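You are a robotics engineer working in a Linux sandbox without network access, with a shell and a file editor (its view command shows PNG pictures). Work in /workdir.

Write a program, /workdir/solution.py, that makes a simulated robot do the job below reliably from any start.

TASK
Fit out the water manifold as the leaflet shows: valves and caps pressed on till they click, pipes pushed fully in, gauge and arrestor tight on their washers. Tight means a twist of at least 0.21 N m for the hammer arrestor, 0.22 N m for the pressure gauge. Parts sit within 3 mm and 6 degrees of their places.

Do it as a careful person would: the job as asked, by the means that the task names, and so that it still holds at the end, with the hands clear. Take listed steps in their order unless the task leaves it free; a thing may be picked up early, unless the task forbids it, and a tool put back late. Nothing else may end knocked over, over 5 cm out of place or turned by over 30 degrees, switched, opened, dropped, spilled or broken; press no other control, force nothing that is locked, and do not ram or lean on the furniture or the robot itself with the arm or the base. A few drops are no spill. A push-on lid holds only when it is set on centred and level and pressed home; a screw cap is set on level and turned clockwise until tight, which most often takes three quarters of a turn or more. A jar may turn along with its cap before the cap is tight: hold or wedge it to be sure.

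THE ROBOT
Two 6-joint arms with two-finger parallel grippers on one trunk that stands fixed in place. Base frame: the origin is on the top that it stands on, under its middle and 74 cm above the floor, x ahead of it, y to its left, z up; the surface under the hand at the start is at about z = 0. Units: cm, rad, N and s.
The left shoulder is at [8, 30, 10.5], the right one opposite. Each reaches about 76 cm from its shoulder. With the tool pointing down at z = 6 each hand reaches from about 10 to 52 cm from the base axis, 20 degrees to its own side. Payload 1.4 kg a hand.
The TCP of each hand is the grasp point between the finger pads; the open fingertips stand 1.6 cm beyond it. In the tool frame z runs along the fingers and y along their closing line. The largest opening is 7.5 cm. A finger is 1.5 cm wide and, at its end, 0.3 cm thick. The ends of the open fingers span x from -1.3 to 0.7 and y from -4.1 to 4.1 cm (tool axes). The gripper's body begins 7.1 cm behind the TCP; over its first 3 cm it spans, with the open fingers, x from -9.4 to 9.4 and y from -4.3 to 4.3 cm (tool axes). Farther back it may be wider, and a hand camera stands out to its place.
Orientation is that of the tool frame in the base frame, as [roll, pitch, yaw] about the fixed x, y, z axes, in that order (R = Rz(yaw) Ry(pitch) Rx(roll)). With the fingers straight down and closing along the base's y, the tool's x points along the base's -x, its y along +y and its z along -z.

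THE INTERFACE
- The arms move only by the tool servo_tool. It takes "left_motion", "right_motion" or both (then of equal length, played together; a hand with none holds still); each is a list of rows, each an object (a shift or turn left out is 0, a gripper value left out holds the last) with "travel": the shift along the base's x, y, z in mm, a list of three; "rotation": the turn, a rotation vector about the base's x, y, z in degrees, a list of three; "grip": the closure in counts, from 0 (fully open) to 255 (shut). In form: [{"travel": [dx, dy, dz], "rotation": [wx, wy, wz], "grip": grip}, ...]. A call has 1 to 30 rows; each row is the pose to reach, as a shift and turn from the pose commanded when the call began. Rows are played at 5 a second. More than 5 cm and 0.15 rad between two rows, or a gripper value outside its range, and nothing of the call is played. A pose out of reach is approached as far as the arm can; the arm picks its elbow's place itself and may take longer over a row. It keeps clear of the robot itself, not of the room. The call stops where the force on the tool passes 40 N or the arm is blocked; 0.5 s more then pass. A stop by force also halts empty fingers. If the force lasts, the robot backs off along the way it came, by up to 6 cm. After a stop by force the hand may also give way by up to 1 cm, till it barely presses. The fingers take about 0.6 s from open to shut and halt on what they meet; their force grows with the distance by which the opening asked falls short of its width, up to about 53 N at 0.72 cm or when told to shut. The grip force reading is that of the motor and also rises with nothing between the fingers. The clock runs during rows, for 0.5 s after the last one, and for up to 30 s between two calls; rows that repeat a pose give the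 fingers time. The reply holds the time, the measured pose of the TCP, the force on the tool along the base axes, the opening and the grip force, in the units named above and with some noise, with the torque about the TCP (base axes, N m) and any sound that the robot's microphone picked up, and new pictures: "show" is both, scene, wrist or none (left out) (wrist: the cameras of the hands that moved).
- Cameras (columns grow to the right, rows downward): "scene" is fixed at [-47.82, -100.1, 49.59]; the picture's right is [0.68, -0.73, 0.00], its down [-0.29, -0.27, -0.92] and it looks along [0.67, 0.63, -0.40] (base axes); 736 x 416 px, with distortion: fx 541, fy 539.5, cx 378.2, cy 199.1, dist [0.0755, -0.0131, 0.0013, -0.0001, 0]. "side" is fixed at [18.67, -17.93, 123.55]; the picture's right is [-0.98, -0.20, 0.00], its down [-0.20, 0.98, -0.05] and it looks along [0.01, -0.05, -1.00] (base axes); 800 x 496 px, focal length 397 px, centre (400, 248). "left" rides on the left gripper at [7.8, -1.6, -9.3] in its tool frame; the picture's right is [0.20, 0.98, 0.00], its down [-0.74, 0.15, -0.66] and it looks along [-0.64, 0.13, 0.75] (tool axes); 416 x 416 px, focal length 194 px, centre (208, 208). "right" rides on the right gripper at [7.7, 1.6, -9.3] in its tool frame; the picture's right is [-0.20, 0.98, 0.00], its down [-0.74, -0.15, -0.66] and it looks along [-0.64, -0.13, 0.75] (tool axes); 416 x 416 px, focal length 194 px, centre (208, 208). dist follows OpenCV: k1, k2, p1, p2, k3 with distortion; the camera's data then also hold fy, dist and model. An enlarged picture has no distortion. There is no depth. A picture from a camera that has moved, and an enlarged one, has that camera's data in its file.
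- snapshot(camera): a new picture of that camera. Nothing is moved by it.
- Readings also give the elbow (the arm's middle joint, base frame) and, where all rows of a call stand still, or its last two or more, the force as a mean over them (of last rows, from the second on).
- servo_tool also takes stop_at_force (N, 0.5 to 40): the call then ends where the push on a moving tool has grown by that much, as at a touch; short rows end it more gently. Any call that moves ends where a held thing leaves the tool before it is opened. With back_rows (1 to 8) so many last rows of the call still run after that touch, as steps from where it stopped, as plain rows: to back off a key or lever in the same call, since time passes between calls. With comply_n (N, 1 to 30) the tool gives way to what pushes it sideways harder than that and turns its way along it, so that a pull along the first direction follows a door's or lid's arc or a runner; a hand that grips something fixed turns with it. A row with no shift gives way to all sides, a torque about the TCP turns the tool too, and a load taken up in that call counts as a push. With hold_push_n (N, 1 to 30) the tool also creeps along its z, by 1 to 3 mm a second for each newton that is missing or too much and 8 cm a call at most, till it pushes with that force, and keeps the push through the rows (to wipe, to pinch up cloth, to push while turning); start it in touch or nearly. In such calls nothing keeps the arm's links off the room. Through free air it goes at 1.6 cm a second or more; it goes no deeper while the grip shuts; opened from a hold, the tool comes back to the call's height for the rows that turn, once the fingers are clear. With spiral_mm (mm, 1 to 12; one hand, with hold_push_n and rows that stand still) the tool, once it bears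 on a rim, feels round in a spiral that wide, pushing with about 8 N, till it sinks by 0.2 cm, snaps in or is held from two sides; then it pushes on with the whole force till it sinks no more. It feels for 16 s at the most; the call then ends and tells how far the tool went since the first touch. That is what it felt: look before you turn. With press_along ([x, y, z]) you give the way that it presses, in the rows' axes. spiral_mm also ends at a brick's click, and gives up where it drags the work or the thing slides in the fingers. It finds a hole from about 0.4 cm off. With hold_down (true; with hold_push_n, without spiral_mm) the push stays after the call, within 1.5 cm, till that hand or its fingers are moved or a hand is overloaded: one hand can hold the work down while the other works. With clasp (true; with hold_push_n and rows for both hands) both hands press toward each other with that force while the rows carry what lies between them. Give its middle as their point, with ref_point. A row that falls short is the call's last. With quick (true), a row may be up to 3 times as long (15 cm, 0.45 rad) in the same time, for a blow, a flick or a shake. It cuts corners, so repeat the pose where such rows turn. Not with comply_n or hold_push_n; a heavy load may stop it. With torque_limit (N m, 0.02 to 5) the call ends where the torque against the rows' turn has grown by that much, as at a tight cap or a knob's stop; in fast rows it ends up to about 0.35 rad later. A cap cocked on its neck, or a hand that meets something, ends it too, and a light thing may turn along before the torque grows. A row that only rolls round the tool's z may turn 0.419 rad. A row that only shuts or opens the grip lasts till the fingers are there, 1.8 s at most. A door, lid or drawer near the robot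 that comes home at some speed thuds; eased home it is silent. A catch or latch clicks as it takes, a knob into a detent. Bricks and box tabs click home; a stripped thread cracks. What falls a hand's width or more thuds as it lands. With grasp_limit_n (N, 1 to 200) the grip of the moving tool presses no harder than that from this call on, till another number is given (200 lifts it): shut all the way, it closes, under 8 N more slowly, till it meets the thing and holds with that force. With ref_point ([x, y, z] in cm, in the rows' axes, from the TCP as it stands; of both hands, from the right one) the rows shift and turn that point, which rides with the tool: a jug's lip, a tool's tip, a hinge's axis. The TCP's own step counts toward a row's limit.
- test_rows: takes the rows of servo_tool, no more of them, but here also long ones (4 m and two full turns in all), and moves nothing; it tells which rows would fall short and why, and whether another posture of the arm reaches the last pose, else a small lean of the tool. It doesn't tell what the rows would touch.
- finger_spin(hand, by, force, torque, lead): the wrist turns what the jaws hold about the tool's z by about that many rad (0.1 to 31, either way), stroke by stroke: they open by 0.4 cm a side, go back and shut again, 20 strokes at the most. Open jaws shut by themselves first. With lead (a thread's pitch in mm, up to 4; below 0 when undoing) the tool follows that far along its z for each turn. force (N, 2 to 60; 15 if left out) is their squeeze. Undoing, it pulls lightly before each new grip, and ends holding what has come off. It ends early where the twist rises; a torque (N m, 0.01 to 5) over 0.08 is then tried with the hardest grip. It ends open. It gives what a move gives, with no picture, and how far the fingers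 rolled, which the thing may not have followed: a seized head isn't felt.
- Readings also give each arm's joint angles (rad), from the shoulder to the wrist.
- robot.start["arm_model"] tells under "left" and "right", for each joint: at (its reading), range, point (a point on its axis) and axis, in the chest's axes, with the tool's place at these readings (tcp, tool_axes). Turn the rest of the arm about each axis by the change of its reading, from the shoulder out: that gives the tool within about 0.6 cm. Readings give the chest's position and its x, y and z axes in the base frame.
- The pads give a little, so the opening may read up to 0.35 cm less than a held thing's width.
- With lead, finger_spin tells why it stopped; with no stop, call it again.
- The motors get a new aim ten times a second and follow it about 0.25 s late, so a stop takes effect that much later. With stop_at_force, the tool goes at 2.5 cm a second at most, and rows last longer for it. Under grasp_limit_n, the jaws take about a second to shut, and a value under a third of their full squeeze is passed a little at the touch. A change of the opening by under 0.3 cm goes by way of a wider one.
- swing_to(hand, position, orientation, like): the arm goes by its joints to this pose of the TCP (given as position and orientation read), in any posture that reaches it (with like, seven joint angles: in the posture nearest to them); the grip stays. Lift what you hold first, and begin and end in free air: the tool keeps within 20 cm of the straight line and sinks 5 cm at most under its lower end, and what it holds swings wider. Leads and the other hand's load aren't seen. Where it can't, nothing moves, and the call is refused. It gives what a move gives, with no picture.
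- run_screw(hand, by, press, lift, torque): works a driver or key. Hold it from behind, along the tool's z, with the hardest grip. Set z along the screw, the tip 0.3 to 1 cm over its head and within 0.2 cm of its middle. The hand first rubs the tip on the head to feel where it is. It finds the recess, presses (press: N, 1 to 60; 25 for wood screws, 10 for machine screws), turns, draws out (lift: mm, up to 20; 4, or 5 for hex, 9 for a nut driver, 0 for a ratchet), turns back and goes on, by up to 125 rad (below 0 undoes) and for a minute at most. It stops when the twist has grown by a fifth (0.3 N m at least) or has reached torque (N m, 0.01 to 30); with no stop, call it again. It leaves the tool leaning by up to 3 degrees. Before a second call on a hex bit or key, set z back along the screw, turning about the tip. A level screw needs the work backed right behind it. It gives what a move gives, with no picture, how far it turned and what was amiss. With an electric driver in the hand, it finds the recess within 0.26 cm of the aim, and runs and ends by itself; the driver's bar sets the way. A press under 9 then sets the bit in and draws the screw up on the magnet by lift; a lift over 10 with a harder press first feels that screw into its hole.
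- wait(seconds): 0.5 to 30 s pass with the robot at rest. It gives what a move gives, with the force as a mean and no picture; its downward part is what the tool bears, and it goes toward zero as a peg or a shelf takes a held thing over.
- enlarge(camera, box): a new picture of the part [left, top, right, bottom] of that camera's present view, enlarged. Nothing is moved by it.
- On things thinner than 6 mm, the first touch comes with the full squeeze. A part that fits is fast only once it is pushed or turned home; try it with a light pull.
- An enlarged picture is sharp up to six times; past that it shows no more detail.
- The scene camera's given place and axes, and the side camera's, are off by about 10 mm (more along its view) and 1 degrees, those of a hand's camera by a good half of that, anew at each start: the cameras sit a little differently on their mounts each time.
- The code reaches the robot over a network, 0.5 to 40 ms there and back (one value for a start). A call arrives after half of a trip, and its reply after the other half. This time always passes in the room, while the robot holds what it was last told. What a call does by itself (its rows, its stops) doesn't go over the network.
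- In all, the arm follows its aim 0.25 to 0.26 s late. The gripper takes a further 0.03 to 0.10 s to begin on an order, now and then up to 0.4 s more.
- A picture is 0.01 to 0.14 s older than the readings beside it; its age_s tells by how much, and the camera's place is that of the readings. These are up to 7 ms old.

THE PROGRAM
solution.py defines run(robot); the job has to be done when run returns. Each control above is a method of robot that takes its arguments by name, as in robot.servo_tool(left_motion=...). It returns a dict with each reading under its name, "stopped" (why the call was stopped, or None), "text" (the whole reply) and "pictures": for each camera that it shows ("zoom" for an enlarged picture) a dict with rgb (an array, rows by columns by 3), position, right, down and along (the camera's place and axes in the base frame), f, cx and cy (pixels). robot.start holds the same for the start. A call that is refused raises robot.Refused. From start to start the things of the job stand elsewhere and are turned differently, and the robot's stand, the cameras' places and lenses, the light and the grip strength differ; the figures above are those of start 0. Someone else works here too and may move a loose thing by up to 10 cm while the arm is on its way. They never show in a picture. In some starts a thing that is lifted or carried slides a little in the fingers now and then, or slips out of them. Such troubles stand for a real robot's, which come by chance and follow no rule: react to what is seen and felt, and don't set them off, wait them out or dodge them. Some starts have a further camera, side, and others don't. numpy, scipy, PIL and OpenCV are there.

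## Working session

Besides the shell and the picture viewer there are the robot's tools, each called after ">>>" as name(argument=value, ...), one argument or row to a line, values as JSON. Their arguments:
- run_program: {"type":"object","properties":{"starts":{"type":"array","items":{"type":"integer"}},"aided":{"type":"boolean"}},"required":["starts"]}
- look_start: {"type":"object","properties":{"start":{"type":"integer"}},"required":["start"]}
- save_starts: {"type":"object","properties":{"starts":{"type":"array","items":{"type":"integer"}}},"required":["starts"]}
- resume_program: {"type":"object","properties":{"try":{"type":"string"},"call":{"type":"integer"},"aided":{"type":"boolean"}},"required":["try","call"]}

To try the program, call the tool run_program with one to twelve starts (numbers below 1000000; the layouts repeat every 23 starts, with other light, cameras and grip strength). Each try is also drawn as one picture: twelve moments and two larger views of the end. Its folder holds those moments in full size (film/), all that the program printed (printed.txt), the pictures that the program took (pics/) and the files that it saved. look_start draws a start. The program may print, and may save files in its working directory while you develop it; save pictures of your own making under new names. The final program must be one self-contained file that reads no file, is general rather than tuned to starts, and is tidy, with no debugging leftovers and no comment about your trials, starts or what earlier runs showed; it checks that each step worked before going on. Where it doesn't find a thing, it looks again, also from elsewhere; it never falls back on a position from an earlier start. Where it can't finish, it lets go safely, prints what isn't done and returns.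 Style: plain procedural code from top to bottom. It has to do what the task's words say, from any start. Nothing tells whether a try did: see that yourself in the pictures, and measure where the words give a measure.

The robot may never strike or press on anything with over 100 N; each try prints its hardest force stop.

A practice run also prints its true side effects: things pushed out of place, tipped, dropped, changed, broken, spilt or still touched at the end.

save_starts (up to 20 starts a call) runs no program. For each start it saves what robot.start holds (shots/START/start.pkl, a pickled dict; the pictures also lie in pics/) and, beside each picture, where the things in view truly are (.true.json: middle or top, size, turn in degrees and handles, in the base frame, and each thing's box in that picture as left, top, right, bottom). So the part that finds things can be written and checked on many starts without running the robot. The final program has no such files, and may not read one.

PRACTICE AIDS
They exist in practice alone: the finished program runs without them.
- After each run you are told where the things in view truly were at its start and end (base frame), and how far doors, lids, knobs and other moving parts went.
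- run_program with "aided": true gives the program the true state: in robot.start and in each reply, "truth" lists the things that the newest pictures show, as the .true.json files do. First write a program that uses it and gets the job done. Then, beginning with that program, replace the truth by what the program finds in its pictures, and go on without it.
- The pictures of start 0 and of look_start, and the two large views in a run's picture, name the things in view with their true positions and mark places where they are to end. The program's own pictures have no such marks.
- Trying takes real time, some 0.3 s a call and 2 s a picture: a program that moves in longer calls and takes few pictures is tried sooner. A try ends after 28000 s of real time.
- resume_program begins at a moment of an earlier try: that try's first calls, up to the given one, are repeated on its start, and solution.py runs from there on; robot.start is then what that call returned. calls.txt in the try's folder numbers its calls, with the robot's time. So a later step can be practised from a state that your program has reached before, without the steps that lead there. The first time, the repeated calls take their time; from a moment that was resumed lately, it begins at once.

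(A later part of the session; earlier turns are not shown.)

View /workdir/v/a.png

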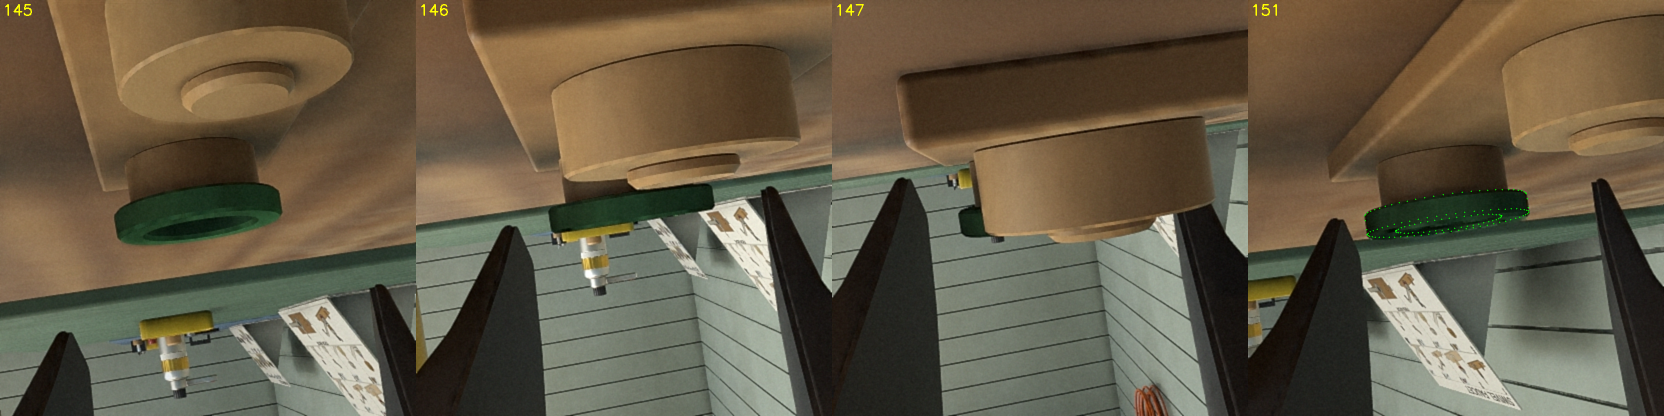

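```bash
cd /workdir && wc -l src/*.py && cat dev/build.py && cat dev/whole.py && cat dev/main.py && cat dev/devlog.py
```

```text
    71 src/10_base.py
   108 src/20_models.py
   120 src/30_vision.py
    78 src/35_colour.py
   322 src/40_arm.py
    75 src/50_look.py
   201 src/60_plan.py
   210 src/65_grasp.py
   157 src/68_recognise.py
   113 src/75_survey.py
   227 src/78_handle.py
   186 src/80_mount.py
   197 src/90_job.py
  2065 total
import glob,sys
t=''.join(open(f).read() for f in sorted(glob.glob('/workdir/src/[0-9]*.py'))).rstrip()+'\n'
open('/workdir/dev/core.py','w').write(t)
if 'final' in sys.argv:
    open('/workdir/solution.py','w').write(''.join(l for l in t.splitlines(True) if not l.rstrip().endswith('#D')))
import sys
sys.path.insert(0,'/workdir/dev')
import main
def run(robot): main.whole(robot)
import os; os.environ['OPENBLAS_NUM_THREADS']='1'
import core,devlog,pickle,glob,shutil,time
from core import *
def final(robot):
    P=[]
    for cam,box in (('side',None),('scene',None)):
        try: P.append(robot.snapshot(camera=cam)['pictures'][cam])
        except Exception: pass
    job=devlog.unmark(sorted(glob.glob('marks/*_job.pkl'))[-1])[0]; a=job['arms'][0]; B=a['foot']@inv(nudge(a['stand'],a['trim'][:6]))
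    for cam,p in zip(('side','scene')[-len(P):],list(P)):
        for y in (-12,12):
            d=apply(B,(-2,y,8))-p['position']; z=d@p['along']; u,v=p['cx']+p['f']*(d@p['right'])/z,p['cy']+p['f']*(d@p['down'])/z; h=15*p['f']/z
            try: P.append(robot.enlarge(camera=cam,box=[int(u-h),int(v-h),int(u+h),int(v+h)])['pictures']['zoom'])
            except Exception: pass
    pickle.dump(P,open('out.pkl','wb'))
def whole(robot):
    shutil.copy('/workdir/dev/core.py','core_used.py')
    robot=devlog.Spy(robot); core.run(robot); log("END",time.process_time()); final(robot)
def part(robot,path,last=18):
    robot=devlog.Spy(robot); job,n=devlog.unmark(sorted(glob.glob('/workdir/runs/'+path))[-1],robot)
    while n<last and do_step(job,n): n+=1
    travel(job, job["arms"][0], tucked(job["arms"][0], -1.2)); log('END',n); final(robot)
def some(robot,steps):
    shutil.copy('/workdir/dev/core.py','core_used.py'); robot=devlog.Spy(robot)
    job = new_job(robot)
    assert get_bearings(job); sweep(job, [step[:2] for step in STEPS]); bad=[]
    for n in steps:
        if len(bad)<2 and not do_step(job,n): bad.append(n); log('FAILED',n)
    travel(job, job["arms"][0], tucked(job["arms"][0], -1.2)); log('END',bad,time.process_time()); print(bad); final(robot)
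def dry(job,first=0,last=18):
    out=[]
    for n,(kind,colour,y) in enumerate(STEPS[:last]):
        goal=at(y=y)@FITS[kind][0]
        for v in job['parts']:
            if v['fitted'] and v['kind']=='valve' and abs(v['pose'][1,3]-y)<1: goal=v['pose']@FITS[kind][0]
        L=loose(job,kind,colour); s=''; t=time.process_time()
        if not L: out.append('%d:MISSING'%n); job['parts'].append(dict(kind=kind,colour=colour,pose=goal,fitted=True,spread=ON_A_TOP)); continue
        part=L[0]
        for k in range(7 if n>=first else 0):
            m=choose_move(job,n,True)
            if m is None: s+='NONE'; break
            c=all(m['part'] is not p for p in L) and m
            if c: c['part']['pose']=c['end']; s+='[%s%.0f]'%(c['part']['kind'][0].upper(),c['total']); continue
            part=m['part']; part['pose']=m['rest']; s+=m['arm']['name'][0]+('%.0f'%m['total'] if k==0 else '')
            if m['final']: break
        part.update(pose=goal,fitted=True)
        if n>=first: out.append('%d:%s'%(n,s)+('(%.0fs)'%(time.process_time()-t) if time.process_time()-t>8 else '')); log('DRY',out[-1])
    return ' '.join(out)
def plans(robot):
    shutil.copy('/workdir/dev/core.py','core_used.py'); robot=devlog.Spy(robot); job=new_job(robot)
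    assert get_bearings(job); sweep(job,[step[:2] for step in STEPS]); travel(job,job['arms'][0],parked(job['arms'][0]))
    mark('job',(job,0)); log('END',dry(job))
import faulthandler,pickle,os,time,numpy as np,cv2
np.set_printoptions(precision=2,suppress=True,linewidth=200)
cv2.setNumThreads(1)
S={'f':None,'n':0,'t':0.0,'calls':0,'on':False}
def log(*a):
    if S['on']:
        if S['f'] is None: S['f']=open('log.txt','w')
        print('%4d %6.1f'%(S['calls'],S['t']),*[round(float(x),3) if isinstance(x,(float,np.floating)) else x for x in a],file=S['f'],flush=True)
    elif S.get('echo'): print(*a)
def keep(view,arm,picture):
    view['id']=S['n']; S['n']+=1
    if S['on']:
        os.makedirs('views',exist_ok=True)
        pickle.dump(dict(view,arm=arm['name'],call=S['calls'],raw={k:v for k,v in picture.items() if k!='rgb'},truth=S.get('truth')),open('views/%04d.pkl'%view['id'],'wb'))
def mark(name,obj):
    if S['on']:
        os.makedirs('marks',exist_ok=True)
        class P(pickle.Pickler):
            def persistent_id(s,o): return 'robot' if isinstance(o,Spy) else 'grasps' if type(o) is dict and 'washer' in o else None
        P(open('marks/%04d_%s.pkl'%(S['calls'],name),'wb')).dump((obj,S['n']))
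def unmark(path,robot=None):
    class U(pickle.Unpickler):
        def find_class(s,m,n): return (robot.Refused if robot else KeyError) if n=='Refused' else super().find_class(m,n)
        def persistent_load(s,i): return robot if i=='robot' else {}
    obj,S['n']=U(open(path,'rb')).load(); S['calls']=int(os.path.basename(path)[:4]); return obj
SKIP=('left_','right_','chest','time_s','right joints','left joints','stops so far')
class Spy:
    def __init__(s,robot): s.r=robot; s.start=robot.start; s.Refused=robot.Refused; S['on']=True; s.t0=time.time(); s.dog=open('stall.txt','w'); faulthandler.dump_traceback_later(S.get('stall',900),exit=True,file=s.dog)
    def __getattr__(s,k):
        def f(**kw):
            assert time.time()-s.t0<S.get('limit',3400),'dev time limit'
            faulthandler.dump_traceback_later(S.get('stall',900),exit=True,file=s.dog)
            r=getattr(s.r,k)(**kw); S['calls']+=1; S['t']=r.get('time_s',S['t'])
            if r.get('pictures'): S['truth']=r.get('truth')
            t=[l for l in r.get('text','').split('\n') if l and not l.startswith(SKIP) and '.png' not in l]
            if t and k not in('snapshot','enlarge','test_rows'): log('   >>',k,' | '.join(t)[:400])
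            return r
        return f
```

```bash
cd /workdir && cat src/10_base.py src/20_models.py src/30_vision.py src/35_colour.py
```

```text
"""Fit out the water manifold as its leaflet shows.

Lengths are in cm and poses are 4 x 4 matrices. The world frame is the manifold's own: its origin
lies on the table under the middle of the plate, y points to the HOT end and the labels face -x.
"""
import itertools
import re

import cv2
import numpy as np
from numpy.linalg import inv, norm
from scipy.spatial import ConvexHull
from scipy.spatial.transform import Rotation
from devlog import log, keep, mark  #D

X, Y, Z = range(3)
SAME = np.eye(4)
UP = np.array([0.0, 0.0, 1.0])
QUARTER = np.pi / 2


# ---------------------------------------------------------------- poses

def at(x=0.0, y=0.0, z=0.0):
    pose = np.eye(4)
    pose[:3, 3] = x, y, z
    return pose


def turn(axis, angle):
    """The turn about one of the axes; an array of angles gives an array of poses."""
    pose = np.zeros(np.shape(angle) + (4, 4)) + SAME
    i, j = (axis + 1) % 3, (axis + 2) % 3
    pose[..., i, i] = pose[..., j, j] = np.cos(angle)
    pose[..., j, i] = np.sin(angle)
    pose[..., i, j] = -np.sin(angle)
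    return pose


def all_round(axis, count):
    return turn(axis, np.arange(count) * 2 * np.pi / count)


def apply(pose, points):
    return np.asarray(points, float) @ pose[:3, :3].T + pose[:3, 3]


def unit(vectors):
    return vectors / (norm(vectors, axis=-1, keepdims=True) + 1e-12)


def nudge(pose, step, pivot=None):
    """The pose turned by the rotation vector step[:3] about the pivot, and shifted by step[3:]."""
    pivot = pose[:3, 3] if pivot is None else pivot
    change = np.eye(4)
    change[:3, :3] = Rotation.from_rotvec(step[:3]).as_matrix()
    change[:3, 3] = pivot + step[3:] - change[:3, :3] @ pivot
    return change @ pose


def gap(start, end):
    """The step that nudges one pose into another."""
    turned_by = Rotation.from_matrix(end[..., :3, :3] @ np.swapaxes(start[..., :3, :3], -1, -2))
    return np.concatenate([turned_by.as_rotvec(), end[..., :3, 3] - start[..., :3, 3]], axis=-1)


def nearest(poses, pose):
    """Of several poses, the one that is turned most like the given one."""
    return poses[np.argmax((poses[:, :3, :3] * pose[:3, :3]).sum(axis=(1, 2)))]


# ---------------------------------------------------------------- shapes of the things

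def rod(paint, radius, low, high, bevels=(0.0, 0.0), pose=SAME, sides=36):
    """A convex piece that is round about the z axis of the pose, with bevelled ends."""
    profile = {(radius - bevels[0], low), (radius, low + bevels[0]),
               (radius, high - bevels[1]), (radius - bevels[1], high)}
    points = np.vstack([(all_round(Z, sides) @ at(r, 0, z))[:, :3, 3] for r, z in sorted(profile)])
    return {"paint": paint, "points": apply(pose, points), "frame": pose @ at(z=(low + high) / 2),
            "half": np.array([radius, radius, (high - low) / 2]), "corner": radius}


def block(paint, one, other, bevel=0.0, pose=SAME):
    """A box between two corners, with bevelled edges."""
    low, high = np.minimum(one, other), np.maximum(one, other)
    points = [corner for inset in (1 - np.eye(3)) * bevel
              for corner in itertools.product(*zip(low + inset, high - inset))]
    return {"paint": paint, "points": apply(pose, points), "frame": pose @ at(*(low + high) / 2),
            "half": (high - low) / 2, "corner": 0.0}


def shape(pieces, step=0.2):
    """Join convex pieces. An edge sample holds its place, direction, two face normals and sharpness."""
    edges = []
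    for piece in pieces:
        hull, first = ConvexHull(piece["points"]), len(edges)
        normals = hull.equations[:, :3] * ([-1, -1, 1] if piece["paint"] == "air" else 1)
        for face, corner in np.argwhere(hull.neighbors > np.arange(len(normals))[:, None]):
            one, other = normals[face], normals[hull.neighbors[face, corner]]
            a, b = piece["points"][np.delete(hull.simplices[face], corner)]
            if one @ other < 0.99999 and norm(b - a) > 0.06:
                count = max(1, round(norm(b - a) / step))
                rest = [*unit(b - a), *one, *other, one @ other < 0.87]
                edges += [[*(a + (b - a) * (k + 0.5) / count), *rest] for k in range(count)]
        piece["planes"] = np.unique(hull.equations.round(6), axis=0)
        piece["middle"] = (piece["points"].min(0) + piece["points"].max(0)) / 2
        piece["size"] = norm(piece["points"] - piece["middle"], axis=1).max()
        piece["dots"] = piece["points"] if piece["size"] < 7 else np.array(edges[first:])[:, :3]
    points = np.vstack([piece["points"] for piece in pieces])
    middle = (points.min(0) + points.max(0)) / 2
    return {"pieces": pieces, "edges": np.random.default_rng(0).permutation(edges), "points": points,
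            "low": points.min(0), "high": points.max(0), "middle": middle, "size": norm(points - middle, axis=1).max()}


STUBS = (14.7, 9.3, 3.9, -3.9, -9.3, -14.7)
BOSS_Y, BOSS_TOP, BOSS_SEAT = 21.5, 7.18, 5.45
STUB_TOP, STUB_SEAT = 7.6, 5.42
OUTLET = at(z=3.68) @ turn(X, QUARTER)
LEAFLET_SLANT = turn(Y, 0.5)


def manifold_shape():
    pieces = [block("white", (-4.84, -25.55, 0), (4.84, 25.55, 1.53), 0.12)]
    for end, paint in ((1, "red"), (-1, "blue")):
        pieces += [block(paint, (-4.37, end * 8.35, 1), (-2.64, end * 17.26, 1.54)),
                   rod("copper", 1.26, 1.63, 23.96, (0.25, 0.25), at(z=3.61) @ turn(X, -end * QUARTER)),
                   rod("brass", 1.68, 4.23, BOSS_SEAT, (0, 0.16), at(y=end * BOSS_Y), sides=6),
                   rod("brass", 0.98, 5, BOSS_TOP, (0, 0.1), at(y=end * BOSS_Y))]
        for x, y in itertools.product((-1.38, 1.38), (end * 6.61, end * 18.1)):
            pieces.append(block(paint, (x - 0.46, y - 0.56, 1), (x + 0.46, y + 0.56, 4.36), 0.13))
    for y in STUBS:
        pieces += [rod("copper", 1.22, 4, STUB_SEAT, (0, 0.15), at(y=y)),
                   rod("copper", 0.8, 5, STUB_TOP, (0, 0.14), at(y=y))]
    return shape(pieces, 0.3)


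def finger_shape(side):
    """One finger, with its pad in the plane y = 0. A level is z, two bounds of x and two of y."""
    levels = [(1.42, -0.39, 0.5, 0, 0.156), (1.265, -0.64, 0.72, -0.016, 0.195), (-1.37, -2.96, 0.744, 0.078, 0.66),
              (-5.2, -5.9, 0.78, 0.205, 2.225), (-6.2, -6.8, 0.42, 0.33, 2.48)]
    rings = [[(x, side * y, z) for x in (back, front) for y in (inner, outer)]
             for z, back, front, inner, outer in levels]
    finger = shape([{"paint": "black", "points": np.vstack(part)} for part in (rings[:3], rings[2:])], 0.08)
    edges = finger["edges"]
    true_edge = (edges[:, Z] > -6.1) & (edges[:, X] > -5.3) & ((abs(edges[:, 5]) > 0.05) | (edges[:, Z] > 0))
    finger["edges"] = edges[true_edge] * ([1] * 12 + [0])
    return finger


SHAPES = {
    "manifold": manifold_shape(),
    "washer": shape([rod("green", 1.6, 0.07, 0.43, sides=60), rod("air", 1.055, 0.069, 0.431, sides=48)]),
    "arrestor": shape([rod("brass", 1.57, 0, 2.08), rod("copper", 1.385, 1, 8.8, (0, 0.5))]),
    "gauge": shape([rod("brass", 1.55, 0, 3), rod("black", 2.58, 2.15, 4.4, (0.22, 0.22), sides=60),
                    rod("white", 2.34, 4.3, 4.401, sides=60)]),
    "cap": shape([rod("black", 1.26, 0, 2.78, (0, 0.13))]),
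    "valve": shape([rod("black", 1.42, 0, 0.45, (0.08, 0)), rod("brass", 1.4, 0.45, 5.18, (0, 0.16)),
                    rod("brass", 0.9, 5, 5.63, pose=turn(Z, QUARTER), sides=6),
                    block("steel", (-0.33, -0.33, 5), (0.33, 0.33, 6.77)),
                    rod("brass", 1.2, 1.24, 3.31, pose=OUTLET), rod("black", 1.22, 3.31, 3.81, (0, 0.08), OUTLET),
                    rod("hole", 0.98, 3, 3.82, pose=OUTLET)]),
    "pipe": shape([rod("colour", 0.8, -4.5, 4.5, (0.1, 0.1)), rod("hole", 0.6, -4.501, 4.501)]),
    "handle": shape([block("colour", (-2, -0.8, 0), (2, 0.8, 1.8), 0.29)], 0.12),
    "finger+": finger_shape(1),
    "finger-": finger_shape(-1),
    "palm": shape([block("black", (-9.4, -6.3, -10.2), (1.0, 6.3, -6.4)), rod("black", 3.4, -15, -9, pose=at(-4.4))]),
    "parked hand": shape([block("black", (-11, -8, -27), (12, 8, -6)), block("black", (-9, -7, -7), (2, 7, 2))], 3),
    "parked forearm": shape([block("black", (-11, -5, -6), (5, 5, 28))], 3),
    "parked upper arm": shape([rod("black", 5, -3, 31, sides=8)], 3),
    "upper arm": shape([rod("black", 3.6, -5, 28, sides=8)], 3),
    "foot": shape([block("black", (-3.6, -10, 0), (3.6, 10, 0.3)), rod("black", 6.4, 0, 8, sides=12),
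                   rod("black", 5, 8, 15, sides=12)], 3),
    "mast": shape([rod("black", 5.8, 0, 5.3, sides=12), rod("black", 4.3, 5, 10, sides=12),
                   rod("black", 3, 0, 70, pose=at(1, 0, 6) @ turn(Y, -0.32), sides=8)], 3),
    "leaflet": shape([block("white", (0, -21, 0), (0.3, 21, 30), pose=LEAFLET_SLANT)], 0.5),
    "backdrop": shape([block("white", (0, -120, 7), (2, 120, 90))], 5),
}


# ---------------------------------------------------------------- fitting shapes to pictures

def pixels(view, points):
    """Where points given in the camera's frame lie in the picture."""
    return points[..., :2] / np.maximum(points[..., 2:], 0.1) * view["f"] + view["centre"]


def passage(piece, eye, rays, margin):
    """At which shares of their lengths rays from the eye enter and leave a convex piece."""
    planes = piece["planes"]
    slope = rays @ planes[:, :3].T + 1e-12
    cross = -(planes[:, :3] @ eye + planes[:, 3] - margin) / slope
    return np.where(slope < 0, cross, 0).max(1), np.where(slope > 0, cross, 1).min(1).clip(max=1)


def hidden(kind, eye, points, margin):
    """Which points a shape hides from the eye; all are given in the shape's frame."""
    found = np.zeros(len(points), bool)
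    rays = points - eye
    lengths, ways = norm(rays, axis=1), unit(rays)
    bores = [piece for piece in SHAPES[kind]["pieces"] if piece["paint"] == "air"]
    for piece in SHAPES[kind]["pieces"]:
        middle = piece["middle"] - eye
        along = np.clip(ways @ middle, 0, lengths)
        near = np.flatnonzero((norm(middle - ways * along[:, None], axis=1) < piece["size"] + 0.2) & ~found)
        if len(near) and piece["paint"] != "air":
            enters, leaves = passage(piece, eye, rays[near], margin)
            found[near] = enters < leaves
            for opens, closes in (passage(bore, eye, rays[near], abs(margin)) for bore in bores):
                found[near] &= (opens > enters) | (closes < leaves)
    return found


def hidden_by(thing, eye, points, margin):
    into = inv(thing["pose"])
    return hidden(thing["kind"], apply(into, eye), apply(into, points), margin)


def outline(view, kind, pose, screens, most):
    """The visible edge samples of a thing: world places, pixels, normals in the picture and weights."""
    edges = SHAPES[kind]["edges"]
    to_camera = inv(view["eye"]) @ pose
    eye = inv(to_camera)[:3, 3]
    sight = unit(eye - edges[:, :3])
    one, other = (sight * edges[:, 6:9]).sum(1), (sight * edges[:, 9:12]).sum(1)
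    weight = np.where(one * other < 0, 1.0, 0.6 * (one > 0.05) * (other > 0.05) * edges[:, 12])
    local = apply(to_camera, edges[:, :3])
    spots = pixels(view, local)
    framed = (local[:, Z] > 2) & (spots > 3).all(1) & (spots < len(view["rgb"]) - 4).all(1)
    chosen = np.flatnonzero((weight > 0) & framed)[:2 * most]
    chosen = chosen[~hidden(kind, eye, edges[chosen, :3], -0.015)]
    for screen in screens:
        chosen = chosen[~hidden_by(screen, view["eye"][:3, 3], apply(pose, edges[chosen, :3]), 0.12)]
    chosen = chosen[:most]
    ahead = pixels(view, apply(to_camera, edges[chosen, :3] + 0.01 * edges[chosen, 3:6]))
    normals = unit(ahead - spots[chosen])[:, ::-1] * [1, -1]
    return apply(pose, edges[chosen, :3]), spots[chosen], normals, weight[chosen]


def edges_near(view, spots, normals, reach):
    """Offsets and strengths of the five best picture edges along each normal."""
    if "slopes" not in view:
        light = np.log(cv2.GaussianBlur(view["rgb"].astype(np.float32), (0, 0), 0.9) + 20)
        view["slopes"] = [cv2.Sobel(light, -1, dx, 1 - dx, scale=1 / 8) for dx in (1, 0)]
    steps = np.arange(-reach, reach + 1)
    lines = (spots[:, None] + normals[:, None] * steps[:, None]).astype(np.float32)
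    gx, gy = (cv2.remap(slope, lines, None, cv2.INTER_LINEAR) for slope in view["slopes"])
    nx, ny = normals.T.astype(np.float32)[:, :, None, None]
    across, along = norm(gx * nx + gy * ny, axis=2), norm(gx * ny - gy * nx, axis=2)
    before, here, after = across[:, :-2], across[:, 1:-1], across[:, 2:]
    peak = (here > before) & (here >= after)
    strength = peak * np.maximum(here - 1.5 * along[:, 1:-1], 0) ** 2
    strength = strength / (strength + 0.06 ** 2)
    offsets = steps[1:-1] + 0.5 * peak * (after - before) / np.maximum(2 * here - after - before, 1e-6)
    best = np.argsort(-strength, axis=1)[:, :5]
    return np.take_along_axis(offsets, best, 1), np.take_along_axis(strength, best, 1)


def edge_terms(view, kind, pose, screens, pivot, reach, most):
    """How the outline moves in the picture with a nudge of the pose, and the picture edges near it."""
    points, spots, normals, weight = outline(view, kind, pose, screens, most)
    if len(points) < 12:
        return None
    local = apply(inv(view["eye"]), points)
    rates = np.c_[normals, -(normals * local[:, :2]).sum(1) / local[:, Z]] * (view["f"] / local[:, 2:])
    rates = rates @ view["eye"][:3, :3].T
    return np.c_[np.cross(points - pivot, rates), rates], *edges_near(view, spots, normals, reach), weight


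def fit(sights, pose, spread, reaches, pivot=None, most=400):
    """Move a pose till its outlines lie on the pictures' edges.

    A sight is a view, a kind of shape, that shape's place on the pose and the things that may hide it.
    The spread tells how far the pose may be off. Gives the pose, the share of the outline that was
    matched and the information matrix of the measurement.
    """
    pivot = pose[:3, 3] if pivot is None else pivot
    prior, total = np.diag(1 / np.square(spread)), np.zeros(6)
    for reach in reaches:
        terms = [edge_terms(view, kind, pose @ place, screens, pivot + total[3:], reach, most)
                 for view, kind, place, screens in sights]
        if not any(terms):
            return pose, 0.0, np.zeros((6, 6))
        rates, offsets, strength, weight = (np.concatenate(column) for column in zip(*filter(None, terms)))
        step = np.zeros(6)
        for blur in np.geomspace(reach / 2, max(0.7, reach / 6), 6):
            match = strength * np.exp(-0.5 * ((offsets - (rates @ step)[:, None]) / blur) ** 2)
            pull = (match * offsets).sum(1) / (match.sum(1) + 1e-9)
            trust = weight * match.sum(1) / (match.sum(1) + 0.2) / (10 * blur ** 2)
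            information = rates.T @ (rates * trust[:, None])
            step = np.linalg.solve(information + prior, rates.T @ (trust * pull) - prior @ total)
        pose = nudge(pose, step, pivot + total[3:])
        total += step
    return pose, np.average(match.max(1), weights=weight), information


def best_of(fits):
    return max(fits, key=lambda found: found[1])


# ---------------------------------------------------------------- telling things by colour

# The two tones between which each paint varies with the light, reckoned from the tone of the table.
PAINTS = {"wood": ((-0.09, -0.15, -0.05), (0.03, 0.06, 0.0)), "white": ((-0.24, -0.28, 0.1), (-0.25, -0.3, -0.06)),
          "black": ((-0.2, -0.28, -0.3), (-0.24, -0.32, -0.13)), "brass": ((-0.16, 0.15, 0.03), (0.22, 1.1, -0.06)),
          "copper": ((0.06, -0.07, 0.03), (0.45, 0.48, -0.05)), "red": ((0.55, -0.25, 0.0), (1.05, -0.17, 0.0)),
          "blue": ((-0.45, -0.7, -0.06), (-0.85, -1.0, -0.09)), "green": ((-0.42, 0.08, -0.02), (-0.75, 0.1, -0.02))}
CODE = dict(zip(PAINTS, itertools.count()), air=0)
UNSEEN = len(PAINTS)


def tones(view):
    """For each pixel two measures of its hue and, with little weight, one of its brightness."""
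    red, green, blue = cv2.split(np.log(cv2.GaussianBlur(view["rgb"].astype(np.float32), (0, 0), 0.8) + 6))
    return np.dstack([red - green, green - blue, 0.15 * np.maximum(red, green)])


def silhouette(view, things, margin=0):
    """A picture of the things with the code of its paint on each piece, and UNSEEN around them."""
    drawn = np.full(view["rgb"].shape[:2], UNSEEN, np.uint8)
    for thing in things:
        to_camera = inv(view["eye"]) @ thing["pose"]
        for piece in sorted(SHAPES[thing["kind"]]["pieces"], key=lambda p: -norm(apply(to_camera, p["middle"]))):
            local = apply(to_camera, piece["dots"])
            if (local[:, Z] > 1).any():
                corners = cv2.convexHull(np.round(8 * pixels(view, local[local[:, Z] > 1])).astype(np.int32))
                code = CODE.get(piece["paint"], CODE[thing.get("colour") or "black"])
                cv2.fillConvexPoly(drawn, corners, code, shift=3)
                if margin:
                    cv2.polylines(drawn, [corners], True, code, 2 * margin, shift=3)
    return drawn


def paints(view, known):
    """The code of the paint at each pixel; UNSEEN on the hand and on the known things."""
    if "paints" not in view:
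        tone, misfits = tones(view) - view["table"], []
        for one, other in np.float32(list(PAINTS.values())):
            share = ((tone - one) @ (other - one) / np.sum((other - one) ** 2)).clip(0, 1)
            misfits.append(norm(tone - one - share[..., None] * (other - one), axis=2))
        view["paints"] = np.argmin(misfits, axis=0).astype(np.uint8)
    return np.where(silhouette(view, hand_in(view) + known, 2) == UNSEEN, view["paints"], UNSEEN)


def on_level(view, pixel, level):
    """The point at that height which a pixel shows; very far off if it looks over the horizon."""
    ray = view["eye"][:3, :3] @ np.r_[(pixel - view["centre"]) / view["f"], 1]
    return view["eye"][:3, 3] + ray * (level - view["eye"][Z, 3]) / min(ray[Z], -1e-3)


def patches(view, painted, paint, bounds=np.inf):
    """The places on the table of the patches of one paint that have about a part's size, largest first."""
    mask = cv2.morphologyEx(np.uint8(painted == CODE[paint]), cv2.MORPH_OPEN, np.ones((2, 2)))
    _, _, stats, middles = cv2.connectedComponentsWithStats(cv2.morphologyEx(mask, cv2.MORPH_CLOSE, np.ones((5, 5))))
    found = []
    for k in 1 + np.argsort(-stats[1:, cv2.CC_STAT_AREA]):
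        point = on_level(view, middles[k], 1.5)
        depth = apply(inv(view["eye"]), point)[Z]
        area = stats[k, cv2.CC_STAT_AREA]
        if area > 10 and 1 < area * (depth / view["f"]) ** 2 < 90 and (abs(point[:2]) < bounds).all():
            found.append(point)
    return found


def likeness(view, poses, probes):
    """For each pose, how many more of its probes (x, y, z, paint code) match the picture than not."""
    painted = np.pad(paints(view, []), 1, constant_values=UNSEEN)
    to_camera = inv(view["eye"]) @ poses
    spots = pixels(view, probes[:, :3] @ to_camera[:, :3, :3].transpose(0, 2, 1) + to_camera[:, None, :3, 3])
    column, row = (spots + 1.5).clip(0, len(painted) - 1).astype(int).T
    seen = painted[row, column].T
    return 2 * (seen == probes[:, 3]).sum(1) - (seen != UNSEEN).sum(1)


def probe_grid(paint, xs, ys, z):
    return [(x, y, z, CODE[paint]) for x in xs for y in ys]
```

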